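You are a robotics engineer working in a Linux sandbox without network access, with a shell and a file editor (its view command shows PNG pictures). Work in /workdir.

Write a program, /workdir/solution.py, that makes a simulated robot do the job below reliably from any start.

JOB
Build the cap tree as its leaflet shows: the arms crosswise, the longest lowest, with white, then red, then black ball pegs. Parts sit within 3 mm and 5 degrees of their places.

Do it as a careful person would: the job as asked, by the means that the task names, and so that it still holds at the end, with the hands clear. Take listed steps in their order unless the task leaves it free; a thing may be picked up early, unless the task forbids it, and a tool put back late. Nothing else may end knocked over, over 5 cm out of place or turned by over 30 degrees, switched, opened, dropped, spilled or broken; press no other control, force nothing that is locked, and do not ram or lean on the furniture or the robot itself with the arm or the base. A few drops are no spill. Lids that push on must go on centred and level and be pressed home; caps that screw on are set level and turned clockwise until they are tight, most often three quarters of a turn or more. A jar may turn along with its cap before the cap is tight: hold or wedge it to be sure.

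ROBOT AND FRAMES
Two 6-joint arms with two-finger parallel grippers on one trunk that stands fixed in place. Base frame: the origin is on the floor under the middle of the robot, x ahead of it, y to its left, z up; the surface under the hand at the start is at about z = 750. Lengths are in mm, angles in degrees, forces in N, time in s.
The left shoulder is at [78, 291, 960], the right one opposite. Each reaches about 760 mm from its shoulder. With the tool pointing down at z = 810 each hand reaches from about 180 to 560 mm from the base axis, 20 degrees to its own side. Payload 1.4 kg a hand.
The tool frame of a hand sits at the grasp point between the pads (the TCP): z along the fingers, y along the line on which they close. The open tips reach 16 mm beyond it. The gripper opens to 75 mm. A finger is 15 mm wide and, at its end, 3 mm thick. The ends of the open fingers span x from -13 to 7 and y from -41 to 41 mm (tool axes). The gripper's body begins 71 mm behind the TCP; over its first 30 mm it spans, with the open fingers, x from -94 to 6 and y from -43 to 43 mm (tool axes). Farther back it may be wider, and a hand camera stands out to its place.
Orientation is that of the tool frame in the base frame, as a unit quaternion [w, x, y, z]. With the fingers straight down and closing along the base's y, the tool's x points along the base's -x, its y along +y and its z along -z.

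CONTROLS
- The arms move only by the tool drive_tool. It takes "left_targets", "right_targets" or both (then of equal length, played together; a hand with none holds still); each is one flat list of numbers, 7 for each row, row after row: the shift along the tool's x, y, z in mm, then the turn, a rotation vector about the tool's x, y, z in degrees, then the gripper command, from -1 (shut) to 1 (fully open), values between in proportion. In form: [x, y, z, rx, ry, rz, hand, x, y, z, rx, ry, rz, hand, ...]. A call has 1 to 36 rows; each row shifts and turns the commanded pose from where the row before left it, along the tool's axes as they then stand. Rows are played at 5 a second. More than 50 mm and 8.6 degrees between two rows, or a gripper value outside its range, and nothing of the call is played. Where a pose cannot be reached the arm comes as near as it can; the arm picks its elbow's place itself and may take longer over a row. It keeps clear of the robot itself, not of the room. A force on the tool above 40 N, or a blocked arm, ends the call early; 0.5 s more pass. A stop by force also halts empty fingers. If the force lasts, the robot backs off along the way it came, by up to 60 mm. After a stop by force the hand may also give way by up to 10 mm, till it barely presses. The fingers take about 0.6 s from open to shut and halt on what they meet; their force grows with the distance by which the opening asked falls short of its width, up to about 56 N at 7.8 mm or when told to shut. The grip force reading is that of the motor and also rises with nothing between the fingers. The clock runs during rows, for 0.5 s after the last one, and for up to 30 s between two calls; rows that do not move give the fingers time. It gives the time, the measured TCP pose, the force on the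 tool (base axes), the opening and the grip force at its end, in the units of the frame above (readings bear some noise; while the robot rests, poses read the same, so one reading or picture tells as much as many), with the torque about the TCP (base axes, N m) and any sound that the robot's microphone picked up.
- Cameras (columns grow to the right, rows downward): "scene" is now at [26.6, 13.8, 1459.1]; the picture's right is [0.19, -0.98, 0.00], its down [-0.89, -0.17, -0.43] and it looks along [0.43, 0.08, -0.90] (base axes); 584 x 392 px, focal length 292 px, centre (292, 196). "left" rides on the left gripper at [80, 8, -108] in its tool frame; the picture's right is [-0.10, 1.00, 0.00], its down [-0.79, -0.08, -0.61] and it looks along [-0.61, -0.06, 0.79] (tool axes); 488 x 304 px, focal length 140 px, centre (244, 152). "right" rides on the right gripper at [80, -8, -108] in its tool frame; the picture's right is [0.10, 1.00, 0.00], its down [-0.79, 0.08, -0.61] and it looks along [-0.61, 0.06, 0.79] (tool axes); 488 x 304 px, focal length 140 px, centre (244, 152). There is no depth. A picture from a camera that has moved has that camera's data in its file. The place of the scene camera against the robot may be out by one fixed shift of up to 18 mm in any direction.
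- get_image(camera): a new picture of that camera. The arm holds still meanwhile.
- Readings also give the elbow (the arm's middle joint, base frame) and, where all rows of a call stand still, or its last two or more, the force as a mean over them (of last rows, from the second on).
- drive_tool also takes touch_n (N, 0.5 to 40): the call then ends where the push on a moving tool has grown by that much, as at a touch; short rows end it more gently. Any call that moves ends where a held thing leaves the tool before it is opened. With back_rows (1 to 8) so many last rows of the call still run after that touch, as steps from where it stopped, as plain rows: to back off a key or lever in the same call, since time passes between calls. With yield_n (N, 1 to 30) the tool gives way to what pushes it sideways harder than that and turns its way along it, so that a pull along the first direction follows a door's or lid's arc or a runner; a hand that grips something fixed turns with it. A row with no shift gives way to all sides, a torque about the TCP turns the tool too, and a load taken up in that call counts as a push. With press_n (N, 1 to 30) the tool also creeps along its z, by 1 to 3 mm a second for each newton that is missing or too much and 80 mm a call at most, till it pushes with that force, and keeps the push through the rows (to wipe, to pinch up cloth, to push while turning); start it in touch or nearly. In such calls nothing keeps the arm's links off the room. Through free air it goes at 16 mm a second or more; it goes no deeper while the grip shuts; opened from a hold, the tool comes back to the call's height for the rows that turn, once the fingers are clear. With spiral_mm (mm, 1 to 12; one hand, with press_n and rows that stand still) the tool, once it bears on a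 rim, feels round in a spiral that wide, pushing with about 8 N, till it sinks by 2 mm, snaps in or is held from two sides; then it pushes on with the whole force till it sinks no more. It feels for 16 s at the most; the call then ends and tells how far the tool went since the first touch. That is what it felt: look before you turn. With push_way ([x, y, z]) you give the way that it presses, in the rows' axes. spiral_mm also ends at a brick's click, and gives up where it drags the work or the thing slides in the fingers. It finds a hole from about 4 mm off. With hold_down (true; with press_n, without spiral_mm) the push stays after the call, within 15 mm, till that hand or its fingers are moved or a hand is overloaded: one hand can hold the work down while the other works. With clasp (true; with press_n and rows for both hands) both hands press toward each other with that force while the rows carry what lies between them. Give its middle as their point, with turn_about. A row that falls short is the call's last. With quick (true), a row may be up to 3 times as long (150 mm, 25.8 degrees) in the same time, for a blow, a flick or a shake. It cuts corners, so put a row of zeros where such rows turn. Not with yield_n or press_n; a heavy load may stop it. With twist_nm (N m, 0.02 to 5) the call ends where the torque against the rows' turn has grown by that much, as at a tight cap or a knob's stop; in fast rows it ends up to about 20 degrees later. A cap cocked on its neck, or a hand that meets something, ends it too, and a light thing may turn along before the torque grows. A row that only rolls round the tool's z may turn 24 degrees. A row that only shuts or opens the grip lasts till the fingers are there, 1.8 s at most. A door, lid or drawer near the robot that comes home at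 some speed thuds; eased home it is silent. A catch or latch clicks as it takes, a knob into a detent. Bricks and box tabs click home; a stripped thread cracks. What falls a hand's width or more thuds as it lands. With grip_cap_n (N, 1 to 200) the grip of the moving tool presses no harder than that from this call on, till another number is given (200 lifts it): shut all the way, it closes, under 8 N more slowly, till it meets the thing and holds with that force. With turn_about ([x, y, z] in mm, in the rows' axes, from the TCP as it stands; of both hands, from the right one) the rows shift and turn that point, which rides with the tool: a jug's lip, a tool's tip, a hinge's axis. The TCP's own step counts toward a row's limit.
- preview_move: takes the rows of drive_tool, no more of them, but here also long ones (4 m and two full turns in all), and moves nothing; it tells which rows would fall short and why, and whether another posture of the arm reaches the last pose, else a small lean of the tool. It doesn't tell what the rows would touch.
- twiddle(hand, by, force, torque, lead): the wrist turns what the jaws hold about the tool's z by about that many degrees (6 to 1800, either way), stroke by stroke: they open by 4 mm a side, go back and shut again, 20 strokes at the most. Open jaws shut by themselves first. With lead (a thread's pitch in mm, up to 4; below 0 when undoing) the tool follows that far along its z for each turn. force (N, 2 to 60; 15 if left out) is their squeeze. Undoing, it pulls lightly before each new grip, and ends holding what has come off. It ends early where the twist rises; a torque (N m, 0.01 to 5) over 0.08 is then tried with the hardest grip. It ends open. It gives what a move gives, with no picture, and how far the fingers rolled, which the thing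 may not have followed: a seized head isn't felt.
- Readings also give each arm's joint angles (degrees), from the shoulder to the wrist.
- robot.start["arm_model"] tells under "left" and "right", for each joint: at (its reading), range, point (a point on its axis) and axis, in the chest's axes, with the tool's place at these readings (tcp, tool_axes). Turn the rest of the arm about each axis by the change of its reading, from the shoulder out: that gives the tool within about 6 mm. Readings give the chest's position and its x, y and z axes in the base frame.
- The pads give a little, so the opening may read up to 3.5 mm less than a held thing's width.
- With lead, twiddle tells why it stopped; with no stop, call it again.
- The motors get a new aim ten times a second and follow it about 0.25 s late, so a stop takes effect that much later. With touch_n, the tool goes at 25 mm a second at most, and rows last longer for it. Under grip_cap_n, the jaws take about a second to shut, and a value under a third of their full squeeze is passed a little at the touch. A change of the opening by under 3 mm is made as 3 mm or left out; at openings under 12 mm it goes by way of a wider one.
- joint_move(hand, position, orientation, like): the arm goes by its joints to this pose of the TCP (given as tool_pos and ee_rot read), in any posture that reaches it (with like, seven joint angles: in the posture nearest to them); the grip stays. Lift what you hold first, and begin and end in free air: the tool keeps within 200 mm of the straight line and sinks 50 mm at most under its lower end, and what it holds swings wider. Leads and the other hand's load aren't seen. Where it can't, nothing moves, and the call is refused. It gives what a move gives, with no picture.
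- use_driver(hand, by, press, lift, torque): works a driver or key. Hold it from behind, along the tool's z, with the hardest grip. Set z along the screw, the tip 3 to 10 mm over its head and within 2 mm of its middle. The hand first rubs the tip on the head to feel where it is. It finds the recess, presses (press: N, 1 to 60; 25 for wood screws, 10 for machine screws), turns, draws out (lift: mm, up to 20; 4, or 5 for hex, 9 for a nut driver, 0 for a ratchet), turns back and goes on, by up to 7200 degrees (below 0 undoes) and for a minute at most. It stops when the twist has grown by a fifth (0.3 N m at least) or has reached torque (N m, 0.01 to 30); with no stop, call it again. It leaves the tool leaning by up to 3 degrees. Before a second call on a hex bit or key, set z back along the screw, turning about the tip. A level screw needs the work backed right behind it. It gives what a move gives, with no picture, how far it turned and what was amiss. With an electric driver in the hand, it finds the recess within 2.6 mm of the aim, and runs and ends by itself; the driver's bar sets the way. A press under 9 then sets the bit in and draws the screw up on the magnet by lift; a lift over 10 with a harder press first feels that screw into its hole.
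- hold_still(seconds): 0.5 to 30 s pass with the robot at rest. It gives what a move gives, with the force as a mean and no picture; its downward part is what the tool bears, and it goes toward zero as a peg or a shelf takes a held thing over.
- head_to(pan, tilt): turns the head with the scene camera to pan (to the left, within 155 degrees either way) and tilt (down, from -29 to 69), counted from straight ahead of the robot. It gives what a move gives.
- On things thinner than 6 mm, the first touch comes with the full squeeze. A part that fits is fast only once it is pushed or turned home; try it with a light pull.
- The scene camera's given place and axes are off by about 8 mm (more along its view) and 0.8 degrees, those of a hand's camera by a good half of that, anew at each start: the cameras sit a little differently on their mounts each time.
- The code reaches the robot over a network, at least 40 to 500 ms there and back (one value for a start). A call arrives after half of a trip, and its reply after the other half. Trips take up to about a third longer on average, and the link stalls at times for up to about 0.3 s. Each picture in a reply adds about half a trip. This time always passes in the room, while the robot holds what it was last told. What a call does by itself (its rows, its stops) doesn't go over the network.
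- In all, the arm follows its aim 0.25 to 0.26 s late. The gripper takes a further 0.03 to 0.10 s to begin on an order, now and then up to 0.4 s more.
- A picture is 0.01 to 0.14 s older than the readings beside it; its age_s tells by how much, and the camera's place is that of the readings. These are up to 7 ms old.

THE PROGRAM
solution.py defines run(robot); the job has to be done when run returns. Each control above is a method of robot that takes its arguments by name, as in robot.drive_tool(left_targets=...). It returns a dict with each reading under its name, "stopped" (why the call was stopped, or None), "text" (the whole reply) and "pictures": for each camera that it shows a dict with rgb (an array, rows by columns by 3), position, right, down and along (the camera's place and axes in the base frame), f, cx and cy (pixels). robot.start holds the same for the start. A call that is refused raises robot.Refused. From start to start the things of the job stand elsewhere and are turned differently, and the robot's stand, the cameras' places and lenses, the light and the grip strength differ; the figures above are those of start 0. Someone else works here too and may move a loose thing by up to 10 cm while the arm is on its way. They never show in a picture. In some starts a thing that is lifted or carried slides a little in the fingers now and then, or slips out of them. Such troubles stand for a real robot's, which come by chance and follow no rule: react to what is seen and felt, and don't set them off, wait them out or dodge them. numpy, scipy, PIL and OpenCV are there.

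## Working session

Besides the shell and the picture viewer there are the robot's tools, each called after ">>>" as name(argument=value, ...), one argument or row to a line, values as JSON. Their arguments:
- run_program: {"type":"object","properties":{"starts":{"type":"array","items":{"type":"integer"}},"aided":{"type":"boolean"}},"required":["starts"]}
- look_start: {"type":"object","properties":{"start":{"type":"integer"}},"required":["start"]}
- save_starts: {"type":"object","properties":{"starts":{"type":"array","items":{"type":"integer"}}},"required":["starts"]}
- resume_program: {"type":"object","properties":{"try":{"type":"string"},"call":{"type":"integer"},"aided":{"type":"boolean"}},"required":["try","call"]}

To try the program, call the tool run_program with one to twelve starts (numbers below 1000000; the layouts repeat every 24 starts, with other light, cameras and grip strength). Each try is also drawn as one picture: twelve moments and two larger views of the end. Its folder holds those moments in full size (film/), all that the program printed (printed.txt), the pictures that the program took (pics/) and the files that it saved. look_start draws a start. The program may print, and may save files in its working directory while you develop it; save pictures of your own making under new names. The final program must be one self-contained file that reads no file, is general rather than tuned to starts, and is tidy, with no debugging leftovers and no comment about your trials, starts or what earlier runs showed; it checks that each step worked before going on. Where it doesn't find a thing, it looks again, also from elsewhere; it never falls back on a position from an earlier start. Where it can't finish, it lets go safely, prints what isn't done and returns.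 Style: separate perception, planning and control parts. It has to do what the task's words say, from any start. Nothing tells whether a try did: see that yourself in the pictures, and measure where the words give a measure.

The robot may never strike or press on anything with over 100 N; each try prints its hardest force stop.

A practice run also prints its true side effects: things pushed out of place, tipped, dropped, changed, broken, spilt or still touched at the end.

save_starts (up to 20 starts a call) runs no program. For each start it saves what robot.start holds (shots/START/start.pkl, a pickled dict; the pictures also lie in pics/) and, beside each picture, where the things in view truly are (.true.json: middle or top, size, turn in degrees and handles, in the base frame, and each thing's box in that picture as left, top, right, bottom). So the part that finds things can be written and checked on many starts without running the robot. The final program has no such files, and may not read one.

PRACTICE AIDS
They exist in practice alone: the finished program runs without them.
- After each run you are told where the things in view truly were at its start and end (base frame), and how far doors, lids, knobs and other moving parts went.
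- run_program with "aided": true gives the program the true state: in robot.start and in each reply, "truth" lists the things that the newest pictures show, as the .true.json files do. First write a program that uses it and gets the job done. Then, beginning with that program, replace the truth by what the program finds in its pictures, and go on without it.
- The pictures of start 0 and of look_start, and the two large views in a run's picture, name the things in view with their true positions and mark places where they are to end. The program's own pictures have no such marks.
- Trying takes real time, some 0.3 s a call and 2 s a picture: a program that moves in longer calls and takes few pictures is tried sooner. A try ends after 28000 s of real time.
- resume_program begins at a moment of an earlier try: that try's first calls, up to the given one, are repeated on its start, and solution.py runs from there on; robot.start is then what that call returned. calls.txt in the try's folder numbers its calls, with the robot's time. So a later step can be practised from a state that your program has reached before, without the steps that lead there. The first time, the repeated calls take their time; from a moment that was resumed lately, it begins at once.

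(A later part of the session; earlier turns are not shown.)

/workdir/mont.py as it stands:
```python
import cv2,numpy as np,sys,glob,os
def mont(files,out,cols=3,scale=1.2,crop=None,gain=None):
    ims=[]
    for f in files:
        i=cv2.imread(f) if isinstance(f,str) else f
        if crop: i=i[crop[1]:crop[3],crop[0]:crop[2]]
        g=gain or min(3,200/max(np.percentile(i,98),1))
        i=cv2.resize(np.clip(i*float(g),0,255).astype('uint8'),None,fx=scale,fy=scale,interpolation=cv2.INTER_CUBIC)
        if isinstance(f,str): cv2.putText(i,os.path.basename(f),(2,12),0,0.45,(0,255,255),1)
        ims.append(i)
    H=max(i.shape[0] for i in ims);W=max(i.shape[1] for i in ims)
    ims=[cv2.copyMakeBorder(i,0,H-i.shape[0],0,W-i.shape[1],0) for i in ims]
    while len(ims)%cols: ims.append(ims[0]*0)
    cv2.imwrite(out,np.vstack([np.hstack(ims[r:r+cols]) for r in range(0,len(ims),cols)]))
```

```bash
cd /workdir && cat src/n_job.py src/m_handling.py
```

```text
# =============================================================================
# The job
# =============================================================================

MOST_STEPS, MOST_TROUBLES = 70, 20


class Job:
    """Fills the tree's places one after another, and recovers from what goes wrong."""

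    def __init__(self, robot):
        self.rig = Rig(robot)
        self.belief, self.scout = self.rig.belief, Scout(self.rig)
        self.places, self.fetched, self.handler, self.goal = [], Counter(), None, None
        self.unsure, self.checks, self.done = True, 0, False

    def build(self):
        troubles = 0
        for _ in range(MOST_STEPS):
            troubles += not self._attempt(self._step)
            if self.done or troubles > MOST_TROUBLES:
                break

    def leave(self):
        """End with the hands empty and clear, and say how things stand."""
        for patient in (True, False, False):
            self._attempt(self._empty_hand, patient)
        for hand in SIDE:
            self._attempt(self.rig.park, hand)
        left = [place.name for place in self.places if not place.part] if self.places else PART_NAMES[1:]
        print("The cap tree is built." if self.done else "Not done: " + (", ".join(left) or "the last check") + ".")
        debug_end(self)  #DBG

    def _attempt(self, action, *arguments):
        """Run an action, and take note of its trouble. Returns whether it went well."""
        try:
            action(*arguments)
            return True
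        except Exception as trouble:
            print(f"{type(trouble).__name__}: {trouble}.")
            debug_trace(trouble)  #DBG
            note("TROUBLE", trouble)  #DBG
            debug_state(self, "t%d" % _N[0])  #DBG
            self.unsure = self.unsure or type(trouble) not in (Trouble, Shifted)
            if self.handler and not isinstance(trouble, Shifted):
                self.rig.space.shunned.append((self.handler.hand, self.handler.target))
                self.handler.failures += 1
            return False

    def _step(self):
        """Do the next thing that is needed."""
        if self.handler:
            return self._empty_hand(self.handler.failures < 2)
        if self.unsure or self.rig.lost() or self.scout.missing():
            self.scout.survey(self.places)
            self.unsure = False
            debug_state(self)  #DBG
        for place in self.places:
            if place.part not in self.belief.bodies:
                self.rig.tracker.adopt(place)
        if self.scout.missing():
            raise Misplaced("not found: " + ", ".join(self.scout.missing()))
        if self.places and all(place.part for place in self.places):
            return self._check_tree()
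        return self._carry_out(*self._next_move())

    def _next_move(self):
        """The next move, and the place of the tree that it serves."""
        belief, space = self.belief, self.rig.space
        if any(place.part for place in self.places):
            plan = Rehearsal(belief, space, self.places)
        else:
            trees = (tree_places(belief.of_kind("foot")[0], heading) for heading in (0, 90))
            plan = min((Rehearsal(belief, space, places) for places in trees), key=lambda plan: plan.cost)
            self.places = plan.places
        note("PLAN", " ".join("%s %.1f%s" % (p.name[0] + p.name.split()[-1][0], plan.costs[p], "E" * (plan.parts[p] in plan.early)) for p in plan.places))  #DBG
        for place in plan.places[1:]:
            body = plan.parts[place]
            if body in plan.early and self.fetched[body] < 2:
                move = self.rig.planner(body).fetch(place, HOPELESS, plan.planner(body, place))
                if move.body:
                    return move, place
        place = plan.places[0]
        planner = self.rig.planner(plan.parts[place])
        move = planner.direct(place) if self.fetched[planner.body] >= 3 else Move(HOPELESS)
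        move = move if move.body else planner.bring(place)
        if not move.body:
            raise Misplaced(f"no way to bring the {place.name} to its place")
        return move, place

    def _carry_out(self, move, goal):
        debug_move(move, goal)  #DBG
        self.handler, self.goal = Handler(self.rig, move.hand, move.body, move.grips), goal
        if move.turn is None:
            self.handler.shove(move.grip, move.place)
        else:
            self.handler.pick(move.grip)
            self.fetched[move.body] += move.place is not goal
            move = self._load_planner().direct(move.place)
            if not move.body:
                raise Shifted(f"the {goal.name} sits badly in the hand")
            self.handler.put(move.place, move.turn)
        self.handler = None

    def _load_planner(self):
        return self.rig.planner(self.handler.body, present_grip(self.handler.body, self.handler.grips))

    def _empty_hand(self, patient):
        """After trouble, get the hand clear and set down what it holds: if `patient`, where it serves later."""
        handler = self.handler
        if not handler:
            return
        handler.get_clear()
        if handler.holding:
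            planner, move = self._load_planner(), Move(HOPELESS)
            if patient:
                move = planner.detour(self.goal, HOPELESS, self.rig.planner(handler.body))
            move = move if move.body else planner.set_down()
            if not move.body:
                raise Trouble(f"no place to set the {handler.body.name} down")
            debug_move(move, None)  #DBG
            handler.put(move.place, move.turn)
        self.handler = None

    def _check_tree(self):
        """With the hands clear, see that every part still sits in its place."""
        self.scout.overview()
        gone = [place.name for place in self.places if self.rig.misses[place.part]]
        self.checks += 1
        if gone and self.checks < 3:
            raise Misplaced("not seen on the tree: " + ", ".join(gone))
        self.done = True


def run(robot):
    job = Job(robot)
    job.build()
    job.leave()
# =============================================================================
# Control: picking up, seating and letting go
# =============================================================================

PROBE_DEPTH, CHAMFER, PUSH_LAG, TOUCH_FORCE = 6.0, 1.4, 3.5, 4.5
# How far the camera may misjudge a held part's range, and how much nearer than it is a ball looks.
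RANGE_DOUBT, BALL_BIAS = 4.0, 0.9
# Where a part is tried when it does not go in: along the camera's sight, across it, and turned.
PECKS = [(0, 0, 0), (0, 0, 0), (-1.8, 0, 0), (1.8, 0, 0), (0, 1.8, 2), (0, -1.8, -2), (0, 0, 0), (-3.4, 0, 0),
         (3.4, 0, 0), (-1.9, -2, 2), (1.9, 2, -2), (-1.9, 2, 0), (1.9, -2, 0), (0, 3.5, 0), (0, -3.5, 0)]


class Handler:
    """One hand at work on one body. `target` is the tool pose that it is working toward."""

    def __init__(self, rig, hand, body, grips):
        self.rig, self.belief, self.tracker = rig, rig.belief, rig.tracker
        self.hand, self.arm, self.body, self.grips = hand, rig.arms[hand], body, grips
        self.target, self.engaged, self.failures = None, False, 0

    @property
    def holding(self):
        return self.body in self.belief.riders(self.hand)

    # ---- picking up

    def _reach(self, grip, look):
        """Bring the hand to this grip on the body; `look` is called at the halts on the way."""
        body = self.body

        def tool(share):
            T = body.T @ grip
            return shifted(T, share * self.grips.retreat(T, body.T))

        self.target = tool(0)
        self.arm.set_opening(self.grips.opening)
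        self.rig.travel(self.hand, self.belief.joints_for(self.hand, tool(1)))
        for share, within in ((0.4, 1.5), (0, 0.5)):
            look()
            self.engaged = True
            self.arm.settle(tool(share), within)

    def shove(self, grip, place):
        """Push the body along the ground to the place, and see where it has got to."""
        arm, body = self.arm, self.body
        self._reach(grip, lambda: self.rig.look(self.hand))
        slack = spread((5, 6, 0.3), (0.3, 0.3, 4), body.T[:3, :3])
        way = place.T[:3, 3] - body.T[:3, 3]
        self.belief.displace(body, place.T, slack)
        arm.slide(shifted(arm.tool, way + PUSH_GAP * unit(way)), 5.0)
        arm.slide(shifted(arm.tool, -PUSH_GAP * unit(way)))
        self.get_clear()
        self.tracker.recapture(self.rig.look(self.hand), body, 4 * slack)
        debug_body(self.rig, "shoved", body)  #DBG

    def pick(self, grip):
        """Take the body at this grip and lift it."""
        arm, body, planned = self.arm, self.body, self.body.T
        self._reach(grip, lambda: self._confirm(planned))
        self._close()
        arm.slide(shifted(arm.tool, lift_from(body.T) * Z))
        self.engaged = False
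        view = self.rig.look(self.hand)
        self.tracker.recapture(view, body, self._slip(), 10)
        if not self.tracker.measure(view, body).found and not self.tracker.recapture(view, body, 9 * self._slip(), 80):
            raise Trouble(f"the {body.name} is not seen in the hand")
        debug_body(self.rig, "held", body)  #DBG

    def _confirm(self, planned):
        """Check with a picture that the body lies as it did when the grip was chosen."""
        body, view = self.body, self.rig.look(self.hand)
        slack = spread((35, 6, 1), (3, 1, 4), body.T[:3, :3]) if body.kind == "arm" else spread((7, 7, 1), (6, 6, 12))
        fit = self.tracker.match(view, body) if self.tracker.recapture(view, body, slack, 12) else view.fits[body]
        debug_body(self.rig, "confirm q%.2f c%.2f" % (fit.quality, fit.colour), body)  #DBG
        if fit.pixels < 60 and not fit.found:
            raise Trouble(f"the {body.name} is hidden from the {self.hand} camera")
        if not fit.found or fit.quality < 0.5:
            self.belief.forget(body)
            raise Misplaced(f"the {body.name} is not where it was")
        if self.rig.lost():
            raise Misplaced("something has been moved")
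        off = gap_between(planned, body.T, body.centre)
        if norm(off[:3]) > 8 or norm(off[3:]) > 12:
            raise Shifted(f"the {body.name} lies otherwise than thought")

    def _close(self):
        arm, body, belief = self.arm, self.body, self.belief
        arm.set_opening(0)
        if not WIDTH[body.kind] - 5 < arm.opening < self.grips.opening - JAW_ROOM + 4:
            belief.forget(body)
            raise Misplaced(f"the fingers missed the {body.name}")
        belief.attach(body, self.hand)
        belief.loosen(body, spread((0.4, 2, 0.4), (2, 1, 2), arm.tool[:3, :3]))
        if body.kind in ("arm", "block"):
            askew = np.degrees(np.arccos(min(np.abs(body.local[1, :3]).max(), 1)))
            belief.loosen(body, spread(askew / 10, askew / 2.5))

    def _slip(self):
        """How the body can slide and turn between the pads."""
        rocking = 6 if self.body.kind in ("peg", "top") else 2
        return spread((4, 0.5, 4), (rocking, 8, rocking), self.arm.tool[:3, :3])

    def _watch(self, place):
        """Bring the belief about the held body and the one that takes it up to date."""
        tracker, body, view = self.tracker, self.body, self.rig.look(self.hand)
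        if not tracker.recapture(view, body, self._slip(), 4):
            fit = tracker.match(view, body)
            note("   in hand q%.2f c%.2f" % (fit.quality, fit.colour), fit.twist, fit.strayed)  #DBG
            if fit.strayed:
                tracker.measure(view, body, fit)
            if not fit.found and not tracker.recapture(view, body, 9 * self._slip(), 80) and place.depth:
                raise Trouble(f"the {body.name} is not seen in the hand")
        debug_seat(self.rig, place, body)  #DBG
        return view

    # ---- setting down

    def put(self, place, turn):
        """Set the held body at the place, turned there by `turn`, and let go of it."""
        def tool(height, aside=np.zeros(6)):
            seat = place.seat
            return twist(aside, seat[:3, 3]) @ shifted(seat @ turn, height * Z) @ inv(self.body.local)

        self.target = tool(0)
        above = np.array([tool(place.depth + height) for height in (45, 34, 24, HOVER)])
        postures = self.belief.joints_for(self.hand, above)
        room = self.rig.room(self.hand).clearance(postures) + np.minimum(joint_margin(postures), 6) * 3
        self.rig.travel(self.hand, postures[room.argmax()])
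        self._find_base(place, self._watch(place))
        self.engaged = True
        self.arm.settle(tool(place.depth + 11), 2)
        self._watch(place)
        aside = self._enter(place, tool) if place.depth else np.zeros(6)
        self._lower(place, lambda height: tool(height, aside / 2))
        if place.depth and self._sunk(place) < PROBE_DEPTH:
            raise Trouble(f"the {self.body.name} sticks at the mouth of its seat")
        self._release(place)

    def _find_base(self, place, view):
        """Make sure that the tree stands where it is believed to."""
        foot = place.support
        if foot.kind == "foot":
            self.tracker.recapture(view, foot, spread((8, 8, 0.3), (0.1, 0.1, 6)), 6)
            fits = [self.tracker.match(view, body) for body in self.belief.family(foot)]
            if sum(fit.size * (-1 if fit.found or fit.quality > 0.6 else 1) for fit in fits) > 8:
                raise Misplaced("the tree is not where it was")

    def _sight(self, place):
        return unit(place.mouth - self.belief.frame(("camera", self.hand))[:3, 3])

    def _height(self, place):
        return place.offset(self.body, place.seat)[2]

    def _sunk(self, place):
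        return place.depth - self._height(place)

    def _enter(self, place, tool):
        """Start the body into its seat. Returns the twist aside at which it went in."""
        arm, ahead = self.arm, unit(self._sight(place) * [1, 1, 0])
        bias = BALL_BIAS * (self.body.kind == "peg")
        for along, across, yaw in PECKS:
            aside = np.r_[(along - bias) * ahead + across * np.cross(Z, ahead), 0, 0, yaw]
            arm.settle(tool(place.depth + 4, aside), 0.8)
            self._watch(place)
            arm.settle(tool(place.depth + 3, aside), 0.35, 4)
            debug_seat(self.rig, place, self.body, arm.reply, "ready")  #DBG
            if self._probe(place, tool(place.depth - PROBE_DEPTH, aside)):
                return aside
            note("MISS", self.body.name, along, across, yaw)  #DBG
            self._learn_from_rim(place)
            debug_seat(self.rig, place, self.body, None, "rim")  #DBG
            arm.push(shifted(arm.tool, (PROBE_DEPTH + 3) * Z), 4)
            self._allow_for_touch(place)
            self._let_rest(place)
        raise Trouble(f"the {self.body.name} does not go into its seat")

    def _probe(self, place, T):
        """Feel down toward T, and work in a body that has begun to enter. Returns whether it has gone into its seat."""
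        resistance = self.arm.upthrust + TOUCH_FORCE
        if self._feel_down(place, T, resistance):
            return True
        if self._sunk(place) < CHAMFER:
            return False
        self.arm.wiggle(2.5)
        note("   wiggle")  #DBG
        return self._feel_down(place, T, resistance)

    def _feel_down(self, place, T, resistance):
        arm = self.arm
        for _ in range(3):
            if arm.upthrust < resistance and self._sunk(place) < PROBE_DEPTH - 2:
                arm.push(T, 2.5)
        debug_seat(self.rig, place, self.body, arm.reply, "probe")  #DBG
        self._allow_for_touch(place)
        self._watch(place)
        return self._sunk(place) > PROBE_DEPTH * (0.5 if arm.upthrust < resistance else 0.75)

    def _learn_from_rim(self, place):
        """A body that has missed is down on the rim of its seat. If it looks higher, its range has been misjudged."""
        if self._sunk(place) < 0:
            belief, doubt = self.belief, np.r_[RANGE_DOUBT * self._sight(place), 0, 0, 0]
            belief.loosen(self.body, np.outer(doubt, doubt))
            belief.settle(belief.between(self.body, place.base, place.mouth)[0][2:3], [self._sunk(place)], [1.0])

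    def _allow_for_touch(self, place):
        """A touch may tip a loose arm and shift the foot a little."""
        if place.base.kind == "arm":
            self.belief.loosen(place.base, spread(0.2, (0.5, 2.5, 0.7), place.base.T[:3, :3]))
        if place.support.kind == "foot":
            self.belief.loosen(place.support, spread((0.3, 0.3, 0.02), (0.03, 0.03, 0.15)))

    def _let_rest(self, place):
        """Once the touch is over, a tipped arm lies flat again."""
        if place.base.kind == "arm":
            self.tracker.rest_in_seat(place.bearer)

    def _lower(self, place, tool):
        """Go down till the body rests."""
        for _ in range(12):
            target = max(self._height(place) - 7, -0.5)
            stopped = self.arm.push(tool(target), 2.5)
            note("   lower", target, self._height(place))  #DBG
            if stopped or target < 0 or self._height(place) > target + PUSH_LAG:
                break
        self.arm.ease_off()

    def _release(self, place):
        body, belief = self.body, self.belief
        debug_seat(self.rig, place, body, self.arm.reply, "down")  #DBG
        belief.attach(body, None)
        fall = self._height(place) * Z * (place.depth > 0)
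        belief.displace(body, shifted(body.T, -fall), spread(1.2, 1.5) if place.depth else spread(2.5, 5))
        self._allow_for_touch(place)
        self.get_clear()
        self._let_rest(place)
        view = self.rig.look(self.hand)
        self.tracker.recapture(view, body, spread(5, 7), 6, fall)
        debug_seat(self.rig, place, body, None, "after")  #DBG
        if not self.tracker.match(view, body).found:
            belief.forget(body)
            raise Misplaced(f"the {body.name} did not stay where it was put")
        if place.support.kind == "board":
            self.tracker.rest_on_ground(body)
        elif not self.tracker.adopt(place):
            raise Trouble(f"the {body.name} does not sit right")

    def get_clear(self):
        """Draw the hand away from its work: straight up with a load, else opened and as far as there is room."""
        if not self.engaged:
            return
        if not self.holding:
            self.arm.set_opening(self.grips.opening)
        T = self.arm.tool
        way = Z * 35 if self.holding else self.grips.retreat(T, np.eye(4))
        ends = np.array([shifted(T, share * way) for share in (1, 0.8, 0.6, 0.4)])
        postures = self.belief.joints_for(self.hand, ends)
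        self.engaged = False
        self.arm.slide(ends[np.minimum(self.rig.room(self.hand).clearance(postures), 6).argmax()])
```

```bash
cd /workdir && ls runs/022_start67 | grep -v '^o[0-9]' ; cat runs/022_start67/printed.txt; grep END runs/022_start67/log.txt; grep END runs/022_start60/log.txt; tail -5 runs/022_start67/calls.txt
```

```text
calls.txt
film
film.png
log.txt
pics
printed.txt
solution.py
states1.pkl
statet16.pkl
Shifted: the long arm lies otherwise than thought.
The cap tree is built.
pics 131 t 1030
END long arm [ 0.  -0.1  0.  -0.3 -0.5 -0.2] [ 0.  -0.1  0.  -0.3 -0.5 -0.2]
END block [-0.2  0.4  0.7  0.1  0.1  0.9] [-0.2  0.4  0.7  0.1  0.1  0.9]
END white peg [-0.9  0.1  1.3  0.3  0.3 -0. ] [-0.5  0.2  0.4  0.6  0.9  0. ]
END white peg [-0.3  0.6 -0.5 -0.4  0.8  0. ] [-0.7  0.7  0.4 -0.1  1.4 -0. ]
END medium arm [ 0.1  0.1  0.5  0.5 -0.1 -0.5] [ 0.2 -0.2 -0.1  0.4 -0.3 -0.5]
END block [-0.5  0.2  1.3 -0.4  0.1 -0.1] [-0.5 -0.   0.6 -0.5 -0.  -0.1]
END red peg [ 1.4 -0.5  0.8  1.  -0.6 -0. ] [ 1.3  0.4 -0.1  0.4 -0.5 -0. ]
END red peg [-1.2  1.5  1.   0.5  0.  -0. ] [-1.3  0.4  0.8 -0.1  0.2  0. ]
END short arm [-0.3  0.4  1.  -0.   0.8  0.6] [ 0.2 -0.3 -0.2  0.3  0.7  0.6]
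END top [-1.3  0.5  1.5 -0.1 -0.1  1.3] [-0.9 -0.3  0.2  0.2 -0.1  1.3]
END black peg [-1.6  1.   0.9 -0.7  0.   0. ] [-0.6  0.6 -0.1 -0.6 -0.8  0. ]
END black peg [ 0.2  0.5  0.8 -0.1  0.9  0. ] [-0.4  0.1 -0.2 -0.1  0.   0. ]
END long arm [ 0.1 -0.4 -0.  -0.  -0.2 -1.7] [ 0.1 -0.4 -0.  -0.  -0.2 -1.7]
END block [-0.1 -0.3  0.9  0.6 -0.2 -0.5] [-0.1 -0.3  0.9  0.6 -0.2 -0.5]
END white peg [-4.1 -2.3  0.2 -0.6 -0.7  0. ] [ 0.  -1.1  0.1 -0.5 -0.5  0. ]
END white peg [ 3.5  1.2  0.  -0.5  0.5  0. ] [-0.9  0.9  0.2 -0.5  0.7 -0. ]
END medium arm [-0.5 -0.5  0.6  0.8 -0.2  0.1] [-0.2  0.6 -0.2  0.2  0.   0.1]
END block [-0.4 -1.3  1.3  0.1 -0.1 -0.2] [-0.1 -0.1  0.4 -0.5  0.1 -0.2]
END red peg [ 0.4 -0.2  1.   1.1  0.1 -0. ] [ 0.9  0.1 -0.3  0.3  0.2  0. ]
END red peg [-1.2 -0.5  0.3  0.6 -0.4 -0. ] [-0.7  0.1  0.3 -0.2 -0.3 -0. ]
END short arm [-0.4 -1.7  1.2  0.1  0.5  2.1] [ 0.1 -0.3 -0.1  0.1  0.5  2.1]
END top [-0.4 -1.4  1.9  0.2 -0.6  0.9] [ 0.1  0.1  0.6  0.2 -0.5  0.9]
END black peg [-4.1 -2.1  1.3 -0.3 -0.1  0. ] [-0.7  0.2 -0.2 -0.4 -0.6  0. ]
END black peg [ 2.4 -1.5  0.7 -0.4  0.1  0. ] [-0.2 -0.4 -0.1 -0.6 -0.4  0. ]
522 720.1 s get_image
523 720.6 s get_image
524 721.0 s get_image
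525 721.2 s get_image
526 721.3 s get_image
```

View /workdir/runs/022_start67/film.png

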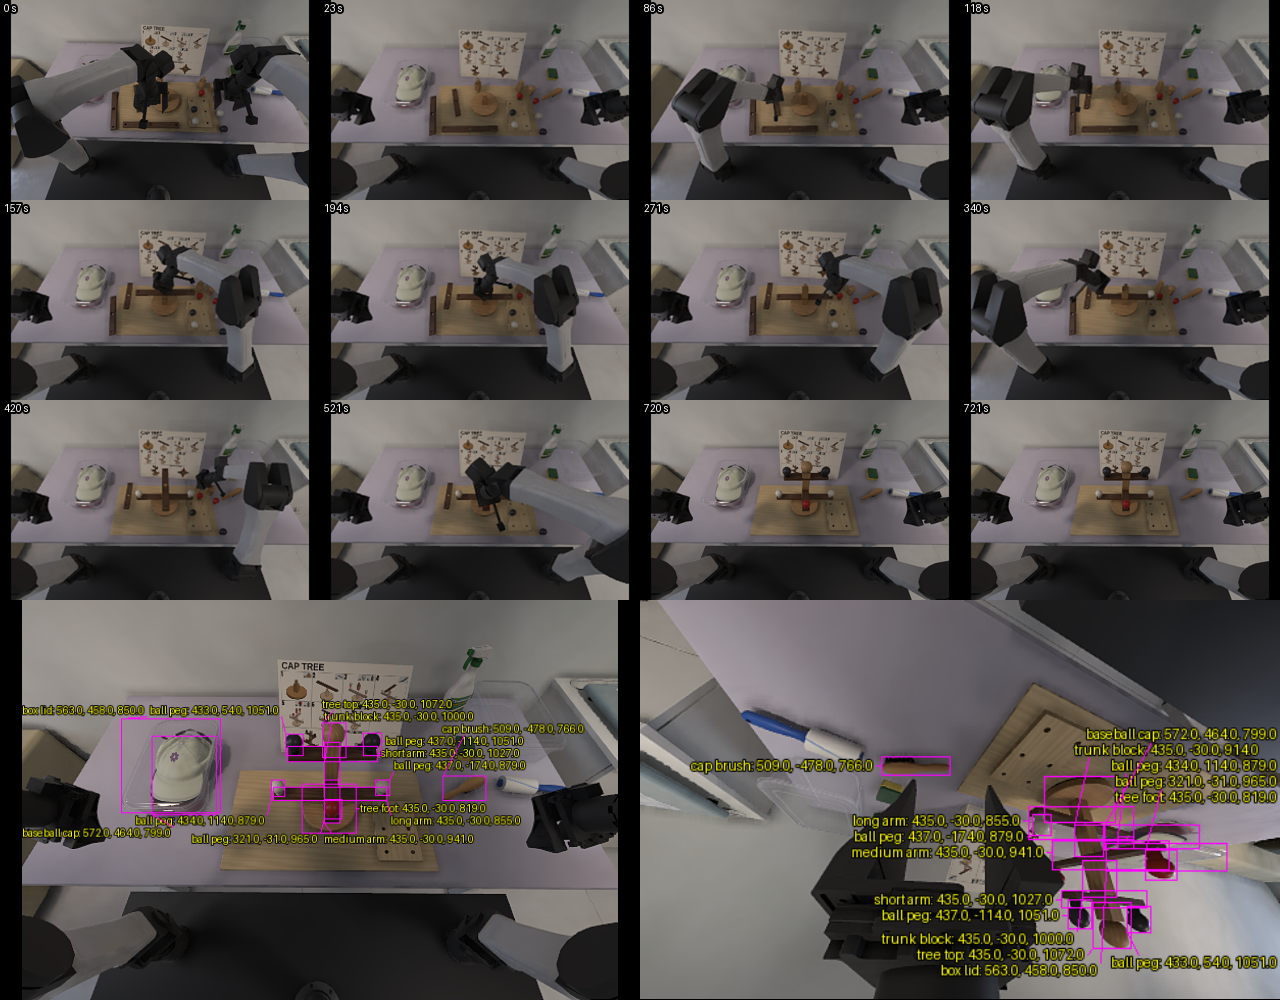

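View /workdir/start0/pics/000_scene.png

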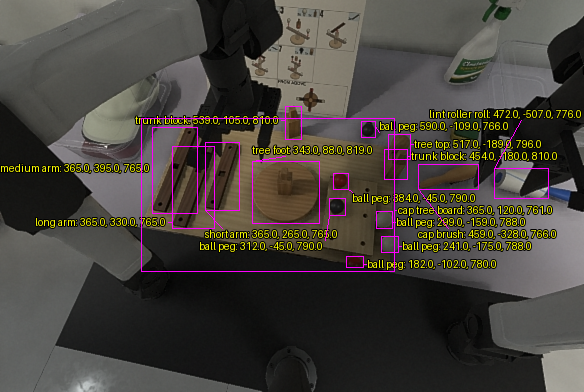

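```bash
cd /workdir && cat src/j_arms.py src/k_rig.py; cat runs/022_start57/printed.txt; grep -n -i "stop" runs/022_start57/calls.txt | head
```

```text
# =============================================================================
# Control: the arms
# =============================================================================

# Only where the arm has met something do its soft joints trail by more than this (mm, degrees) with this force (N).
BUMP_LAG, BUMP_FORCE = np.array([9.0, 3.0]), 7.0


class Trouble(Exception):
    """A step did not go as planned."""


class Misplaced(Trouble):
    """A thing is not where it was believed to be."""


class Shifted(Trouble):
    """A thing has been found a little way from where the plan had it."""


class Arm:
    """Moves one hand. Poses given to it are where the tool is truly to be."""

    def __init__(self, robot, belief, hand):
        self.robot, self.belief, self.hand = robot, belief, hand
        self.aim, self.grip, self.force = tool_reading(robot.start, hand), 1.0, np.zeros(3)

    @property
    def tool(self):
        return self.belief.frame(self.hand)

    @property
    def reading(self):
        return forward(self.hand, self.belief.joints[self.hand])[0]

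    @property
    def opening(self):
        return self.belief.opening[self.hand]

    @property
    def upthrust(self):
        return self.force[2]

    @property
    def strain(self):
        """How far the tool trails its command, which counts less where no force shows. Above 1 it has met something."""
        lag = gap_between(self.reading, self.aim, self.reading[:3, 3])
        return (norm(lag.reshape(2, 3), axis=1) / BUMP_LAG).max() * (1 if norm(self.force) > BUMP_FORCE else 0.55)

    def play(self, aims, **options):
        """Send the commanded pose through the aims, a row each. Returns whether it was stopped."""
        for first in range(0, len(aims), 36):
            rows = []
            for aim in aims[first:first + 36]:
                step, self.aim = inv(self.aim) @ aim, aim
                rows += [*step[:3, 3], *rotvec(step[:3, :3]), self.grip]
            reply = self.robot.drive_tool(**{f"{self.hand}_targets": [float(x) for x in rows]}, **options)
            self.belief.read(reply)
            self.force = np.array(reply[f"{self.hand}_ft_force"])
            stopped = reply["stopped"] or any("out of reach" in key for key in reply)
            self.reply = reply  #DBG
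            note("play", self.hand, len(rows) // 7, options, "lag", gap_between(self.reading, self.aim, self.reading[:3, 3]), "F", np.array(reply[self.hand + "_ft_force"]), "gap", self.opening, stopped)  #DBG
            self.aim = self.reading if stopped else self.aim
            self._check_hold()
            if stopped:
                return True
        return False

    def _check_hold(self):
        for body in self.belief.riders(self.hand):
            if self.opening < WIDTH[body.kind] - 6:
                self.belief.forget(body)
                raise Misplaced(f"the {body.name} slipped out of the fingers")

    def follow(self, path, pace):
        """Go along a path of joint angles, at most `pace` mm a row. After a bump, go back some way."""
        if self._trace(path, pace) or self.strain > 1:
            reached = norm((path - self.belief.joints[self.hand]) * JOINT_REACH, axis=1).argmin()
            self._trace(np.vstack([inverse(self.hand, self.aim), path[reached::-1][:6]]), 20.0)
            self.aim = self.reading
            raise Trouble(f"the {self.hand} arm met something on its way")

    def _trace(self, path, pace):
        tools = forward(self.hand, path)[0]
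        steps = [max(norm(b[:3, 3] - a[:3, 3]) / pace, norm(rotvec(a[:3, :3].T @ b[:3, :3])) / (pace / 5.5))
                 for a, b in zip(tools, tools[1:])]
        along = np.r_[0, np.cumsum(steps)]
        t = np.linspace(0, 1, int(1.25 * along[-1]) + 3)[1:]
        marks = along[-1] * (t - 0.25 * np.sin(2 * np.pi * t) / (2 * np.pi))
        q = np.stack([np.interp(marks, along, path[:, k]) for k in range(6)], -1)
        return self.play(forward(self.hand, q)[0])

    def _shift_aim(self, step, pace):
        n = int(max(norm(step[:3]) / pace, norm(step[3:]) / (pace / 4))) + 1
        return self.play([twist(step * k / n, self.aim[:3, 3]) @ self.aim for k in range(1, n + 1)])

    def push(self, T, pace):
        """Go straight to a pose nearby, by the difference to where the tool is now; it may touch something."""
        q = self.belief.joints_for(self.hand, T)
        if joint_margin(q) < 0.5:
            raise Trouble(f"the {self.hand} hand does not reach that far")
        return self._shift_aim(gap_between(self.reading, forward(self.hand, q)[0], self.reading[:3, 3]), pace)

    def slide(self, T, pace=10.0):
        """Like `push`, through free room. After a bump, go back."""
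        before, strain = self.reading, self.strain
        if self.push(T, pace) or self.strain > max(1, strain):
            self._shift_aim(gap_between(self.aim, before, self.aim[:3, 3]), pace)
            self.aim = self.reading
            raise Trouble(f"the {self.hand} hand met something")

    def settle(self, T, within=0.5, tries=3):
        """Go to a pose nearby and correct for the joints' friction."""
        for _ in range(tries):
            self.slide(T)
            off = gap_between(self.tool, T, T[:3, 3])
            if max(norm(off[:3]), norm(off[3:])) < within or self.strain > 0.7:
                break

    def wiggle(self, radius):
        """Send the command once round a small level circle, and back to its middle."""
        self.play([shifted(self.aim, rot(turn * Z) @ X * radius) for turn in range(0, 361, 45)] + [self.aim])

    def ease_off(self):
        """Take back the command that presses the tool down."""
        self._shift_aim(np.r_[0, 0, max(self.reading[2, 3] - self.aim[2, 3] - 1, 0), 0, 0, 0], 10.0)

    def set_opening(self, opening):
        self.grip = float(np.clip(2 * opening / FULL_OPENING - 1, -1, 1))
        self.play([self.aim] * 3)


# =============================================================================
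# Control: the robot as a whole
# =============================================================================

class Rig:
    """The robot together with what is believed: it takes pictures and moves the hands through free room."""

    def __init__(self, robot):
        self.robot, self.belief, self.space = robot, Belief(robot.start), Space()
        self.tracker, self.misses = Tracker(self.belief), Counter()
        self.arms = {hand: Arm(robot, self.belief, hand) for hand in SIDE}

    def picture(self, camera):
        reply = self.robot.get_image(camera=camera)
        self.truth = truth_of(reply)  #DBG
        return self.tracker.frame(camera, reply["pictures"][camera])

    def look(self, camera):
        """A new view, learned from. `misses` counts how often in a row a body in plain sight was not there."""
        view = self.tracker.absorb(self.picture(camera))
        for body, fit in view.fits.items():
            absent = fit.pixels > 120 and fit.colour < 0.15 and fit.quality < 0.5
            self.misses[body] = 0 if fit.found else self.misses[body] + absent
        debug_view(self, view)  #DBG
        return view

    def lost(self):
        return [body for body in self.belief.bodies if self.misses[body] >= 2 and body.kind != "board"]

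    def held(self, hand):
        return next(iter(self.belief.riders(hand)), None)

    def planner(self, body, grips=None):
        return Planner(self.belief, self.space, self.belief.bodies, body, grips)

    def room(self, hand):
        belief, load = self.belief, self.held(hand)
        return Room(belief, self.space, [body for body in belief.bodies if body is not load], hand,
                    belief.opening[hand], load and (load.shape, load.local), belief.joints[other(hand)])

    def travel(self, hand, goal):
        """Go to these joint angles; the other hand makes way first."""
        self.park(other(hand))
        self._go(hand, goal)

    def park(self, hand):
        if np.abs(self.belief.joints[hand] - PARKED[hand]).max() > 4:
            self._go(hand, PARKED[hand])

    def _go(self, hand, goal):
        start = self.belief.joints[hand]
        path = self.room(hand).route(start, goal) if self.belief.bodies else np.linspace(start, goal, 20)
        if path is None:
            raise Trouble(f"no free way for the {hand} arm")
        self.arms[hand].follow(path, 26.0 if self.held(hand) else 38.0)

    def view_of(self, point, distance, slope, avoid=(), hands=None):
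        """A view of the point from a hand's camera, not from near the `avoid` views; None if there is none."""
        for hand in hands or sorted(SIDE, key=lambda hand: norm(point - SHOULDER[hand])):
            self.park(other(hand))
            room, start = self.room(hand), self.belief.joints[hand]
            for goal in room.vantage(point, distance, slope, start, [view.eye for view in avoid])[:4]:
                path = room.route(start, goal)
                if path is not None:
                    self.arms[hand].follow(path, 38.0)
                    return self.look(hand)
        return None

Misplaced: the black peg did not stay where it was put.
Trouble: the left hand met something.
Misplaced: the white peg is not where it was.
The cap tree is built.
pics 146 t 1184
```

```bash
cd /workdir && L=runs/022_start57/log.txt; n=$(grep -n "TROUBLE the left hand met" $L | cut -d: -f1); sed -n "$((n-32)),$((n+14))p" $L | cut -c1-210; echo ......; grep -n "play" $L | grep -v "False$" | cut -c1-200
```

```text
play left 3 {} lag [ 1.2  4.6  9.9  0.5 -1.4  0.7] F [0.  0.8 1.3] gap 33.50 False
   lower 20.07 20.00
play left 3 {} lag [ 0.2  4.6  8.8  0.5 -0.9  0.7] F [ 0.8  0.4 -0.4] gap 33.50 False
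   lower 13.00 14.03
play left 3 {} lag [-1.   4.6  8.7  0.5 -0.5  0.8] F [ 1.5 -0.1  0.6] gap 33.50 False
   lower 7.03 7.10
play left 3 {} lag [-1.9  5.   7.2  0.3 -0.4  0.7] F [1.6 0.1 8. ] gap 33.50 False
   lower 0.10 1.46
play left 1 {} lag [-3.1  4.9  5.9  0.6 -0.2  0.6] F [ 1.5  0.5 13.9] gap 33.50 False
   lower -0.50 0.88
play left 1 {} lag [-3.1  4.8  5.9  0.6 -0.2  0.5] F [ 0.4 -0.3 12.7] gap 33.50 False
   down long arm off [ 1.2  0.1  0.9 -0.2 -0.2  0.2] bt 0.3 true 0 relerr [ 1.1 -0.1  0.9  0.2 -1.1]
play left 3 {} lag [-3.6  4.7  5.   0.6 -0.   0.5] F [-0.7  0.8  0.7] gap 51.50 False
play left 6 {} lag [ 2.2  1.8 11.7 -0.2 -1.5  0.3] F [-0.1 -1.1 -1. ] gap 51.50 False
look 35 left t394 reg 0.72 bb:83/53 la:82/94 ff:64/93 sa:84/14? bb:69/94 bb:74/88 tt:77/58 rp:61/92 wp:38/99? wp:78/52
   recapture long arm here 35.1 0.83 best 43.5 0.79 c0.92 [ 0.8  1.5  1.7 -1.3 -5.9 -0. ] False
   after long arm off [ 0.6  0.2  1.3  0.  -0.3  0.3] bt 0.3 true 0 relerr [ 0.5 -0.   1.3  0.3  0.2]
PLAN bb 0.0 wp 1.1 wp 3.2 ma 0.3 bb 0.1 rp 0.0 rp 0.0 sa 1.7 tt 0.7 bp 2.0 bp 0.4
MOVE block [474.4  20.2 800.2] left cost 0.0 direct griptilt 29 op 51 z [ 15. -47. -87.] [ -8. -49. -87.]
play left 3 {} lag [ 1.9  1.9 11.4 -0.1 -1.4  0.3] F [ 0.8 -1.2  0.3] gap 51.50 False
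play left 11 {} lag [ 5.   3.3 12.6  0.3 -1.8  0.6] F [ 2.6 -0.2  0.6] gap 51.50 False
look 36 left t408 reg 0.71 bb:70/68 la:91/83 ff:65/90 sa:83/7 bb:77/97 bb:74/92 rp:89/82 wp:79/68 wp:81/23 rp:76/70 bp:78/70
   recapture block here 34.3 0.78 best 36.0 0.79 c0.97 [ 0.5 -0.4 -0.5  1.2 -0.1  1.1] False
   confirm q0.77 c0.97 block [474.7  20.3 800.2] tilt 0 err [ 1.  -0.6  0.2 -0.8  0.3]
play left 3 {} lag [ 6.2  4.2 13.7  0.2 -2.1  0.9] F [-2.   0.8  1. ] gap 51.50 False
look 37 left t410 reg 0.71 bb:66/61 la:81/92 ff:67/92 sa:87/9 bb:76/91 bb:76/89 rp:80/77 wp:77/38 wp:83/49 rp:89/73 bp:70/67
   recapture block here 36.6 0.77 best 38.6 0.77 c0.92 [ 0.   0.3  0.1  0.6 -0.2  1.5] False
   confirm q0.76 c0.92 block [474.9  20.2 800.2] tilt 0 err [ 0.9 -0.6  0.2 -0.7  0.4]
play left 3 {} lag [ 6.6  3.4 13.5  0.1 -2.   0.7] F [-0.8  1.9 -0.1] gap 51.50 False
play left 3 {} lag [ 6.   3.7 13.5  0.1 -1.7  0.8] F [0.3 0.8 1.1] gap 33.30 False
play left 3 {} lag [ 6.4  3.  17.   0.1 -2.   0.6] F [-0.6  0.5 -2.3] gap 33.30 False
play left 4 {} lag [ 5.1  2.5  2.9  0.2 -1.4 -0.1] F [-3.5  4.  19.7] gap 33.30 False
TROUBLE the left hand met something
play left 4 {} lag [ 1.9  0.9 14.  -0.3 -0.3  0.4] F [ 0.  -0.5 -2.3] gap 33.30 False
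MOVE block [467.5  16.7 818.2] left cost 3.7 stop [263.3 321.5 758.1] t0 griptilt 30 op 51 z [ 13. -47. -87.] [ 26.  43. -86.]
play left 36 {} lag [-1.4  0.9 10.2  0.  -0.7  0.7] F [-0.1 -0.2  0.2] gap 33.30 False
play left 6 {} lag [-0.8  0.1  9.4  0.3 -0.7  1.1] F [ 1.4 -0.3 -0.9] gap 33.30 False
look 38 left t436 reg 0.73 bb:91/34 la:89/48 ff:51/66 ma:67/56 bp:92/54
   recapture block here 32.3 0.94 best 32.4 0.94 c0.77 [-1.2 -0.3  0.7  0.4  0.   1.1] False
   in hand q0.94 c0.77 [-1.2 -0.2  0.6  0.3  0.1  1.2] False
   watch block off [-0.6 -0.6 35.6 -0.5  0.7 -1.3] bt 0.0 true 0 relerr [ 0.9  1.5 -0.9  0.7 -0.1]
play left 3 {} lag [-0.1 -1.3  9.2 -0.1 -0.5  0.6] F [ 1.3 -1.1 -1.2] gap 33.30 False
look 39 left t440 reg 0.74 bb:93/27 la:82/58 ff:59/67 ma:73/46
   recapture block here 28.7 0.88 best 29.1 0.87 c0.79 [-1.1 -0.2  0.6  0.3  0.1  1.1] False
   in hand q0.88 c0.79 [-1.1 -0.1  0.5  0.2  0.1  1.1] False
   watch block off [-0.5  1.2 11.3  0.1 -0.   0.5] bt 0.0 true 0 relerr [ 1.3  0.9 -0.2  0.5 -0.9]
play left 3 {} lag [-0.4 -0.9  9.2  0.1 -0.7  0.7] F [-0.4 -0.1 -0.2] gap 33.30 False
......
112:play left 9 {} lag [ -4.9  -8.4 -38.6  -1.9   6.   -0.8] F [-2.   2.  11.3] gap 35.90 stopped in row 6 (left hand): the force on the tool passed its limit at 41 N (the readings are from after the 
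```

```bash
cd /workdir && L=runs/022_start57/log.txt; n=$(grep -n "TROUBLE the black peg did not" $L | cut -d: -f1); sed -n "$((n-26)),$((n+3))p" $L | cut -c1-210
```

```text
play left 3 {} lag [-0.3 -0.3  1.1  0.   0.2 -0.1] F [ 2.7 -1.  -0.7] gap 35.60 False
look 17 left t237 reg 0.74 bb:72/79 ff:74/90 sa:84/5 bb:77/98 tt:94/33 rp:86/61 wp:89/86 rp:95/72 bp:80/74
   recapture black peg here 13.8 0.80 best 13.2 0.82 c0.60 [ 0.1  0.6 -1.  -0.3  0.1  0.1] False
   held black peg [305.3   2.  825.1] tilt 0 err [-1.3 -0.9 -0.5  0.   0.3]
play left 36 {} lag [-0.8 -1.7  0.3 -0.1  0.5  0.1] F [ 2.3  0.9 -0.5] gap 35.60 False
play left 33 {} lag [ 0.5  1.1  0.9 -0.1  0.1  0.1] F [-0.1 -0.6  0. ] gap 35.60 False
look 18 left t255 reg 0.71 bb:81/96 la:87/83 ma:74/92
   recapture black peg here 13.1 0.85 best 14.3 0.87 c0.64 [-0.5  0.3  2.  -0.4  0.7 -1. ] False
   in hand q0.85 c0.64 [-0.6  0.3  1.7 -0.5  0.7 -0.6] False
   watch black peg off [ 1.2 -1.  41.9  0.1  0.1 -0.2] bt 0.0 true None relerr None
play left 4 {} lag [-0.2 -0.6 -0.2 -0.2  0.3 -0.1] F [ 0.1 -1.2  1.4] gap 36.40 False
play left 1 {} lag [-1.5  0.  -1.8  0.3  0.4 -0.3] F [-1.1 -1.5  1.9] gap 35.90 False
play left 1 {} lag [-2.4  0.4 -3.4  0.7  1.  -0.4] F [-0.6  2.4  3.3] gap 35.90 False
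look 19 left t259 reg 0.78 bb:84/98 la:87/81 ma:80/92
   recapture black peg here -10.3 0.21 best 0.3 0.53 c0.57 [-5.5  4.9 -0.6 25.9  1.7 -8.6] True
   watch black peg off [-9.8 10.1 -1.6 15.6 14.9 -0.1] bt 0.0 true None relerr None
play left 36 {} lag [ -3.   -2.4 -23.2   1.2   3.8  -0.4] F [-7.1  5.7 31.3] gap 35.90 False
play left 9 {} lag [ -4.9  -8.4 -38.6  -1.9   6.   -0.8] F [-2.   2.  11.3] gap 35.90 stopped in row 6 (left hand): the force on the tool passed its limit at 41 N (the readings are from after the stop); the com
   lower -0.50 36.65
play left 1 {} lag [ 0.1 -0.1  0.1 -0.  -0.  -0. ] F [-2.1  2.6 12.3] gap 35.90 False
   down black peg off [ 2.9 10.2 36.5 -1.  -1.7  1.8] bt 0.0 true None relerr None
play left 3 {} lag [ 3.2  4.  -4.4  2.5 -1.4 -0.2] F [-6.7  1.2 15. ] gap 54.30 False
play left 6 {} lag [-1.   2.   9.5 -0.  -1.5  0.3] F [-0.6  0.3 -0.6] gap 55.10 False
look 20 left t275 reg 0.73 bb:72/89 la:87/85 ff:71/80 ma:86/86 sa:80/6? wp:64/97 wp:45/51 bp:29/5?
   recapture black peg here -5.6 0.29 best -4.6 0.31 c0.06 [-3.8 -1.9  2.5  2.3  2.2  0.3] False
   after black peg off [ 3.8 10.5 35.5 -0.9 -1.6  1.7] bt 0.0 true None relerr None
TROUBLE the black peg did not stay where it was put
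play left 32 {} lag [-2.9  2.3  7.6  0.2 -1.6  0.3] F [1.  0.9 0.7] gap 55.10 False
look 21 scene t281 reg 0.76 bb:79/93 la:90/83 ff:66/92 ma:89/79 sa:82/91 bb:78/90 bb:57/90 tt:63/93 rp:76/92 wp:74/99 wp:92/89 rp:67/91 bp:84/76
play left 9 {} lag [-2.   3.5 11.   0.3 -1.6  0.2] F [-3.5  0.1 -0.1] gap 55.10 False
```

```bash
cd /workdir && grep -n MOVE runs/022_start57/log.txt | head -3 && python3 -c "
from mont import mont
d='runs/022_start57/'
mont([d+'o018_left.jpg',d+'o019_left.jpg',d+'o020_left.jpg',d+'o021_scene.jpg'],'m.png',2,0.8)"
```

```text
41:MOVE short arm [367.9 312.  765.2] left cost 8.5 stop [ 309.5 -301.   750.1] t0 griptilt 50 op 51 z [ 76.  -2. -64.] [ 36. -67. -64.]
80:MOVE black peg [307.    1.7 802.2] left cost 4.1 stop [309.7 514.1 756.4] t72 griptilt 40 op 55 z [-39. -51. -77.] [ 37. -40. -84.]
142:MOVE long arm [369.7 377.1 765.3] left cost 0.3 direct griptilt 20 op 51 z [ 34.  -2. -94.] [ -6. -33. -94.]
```

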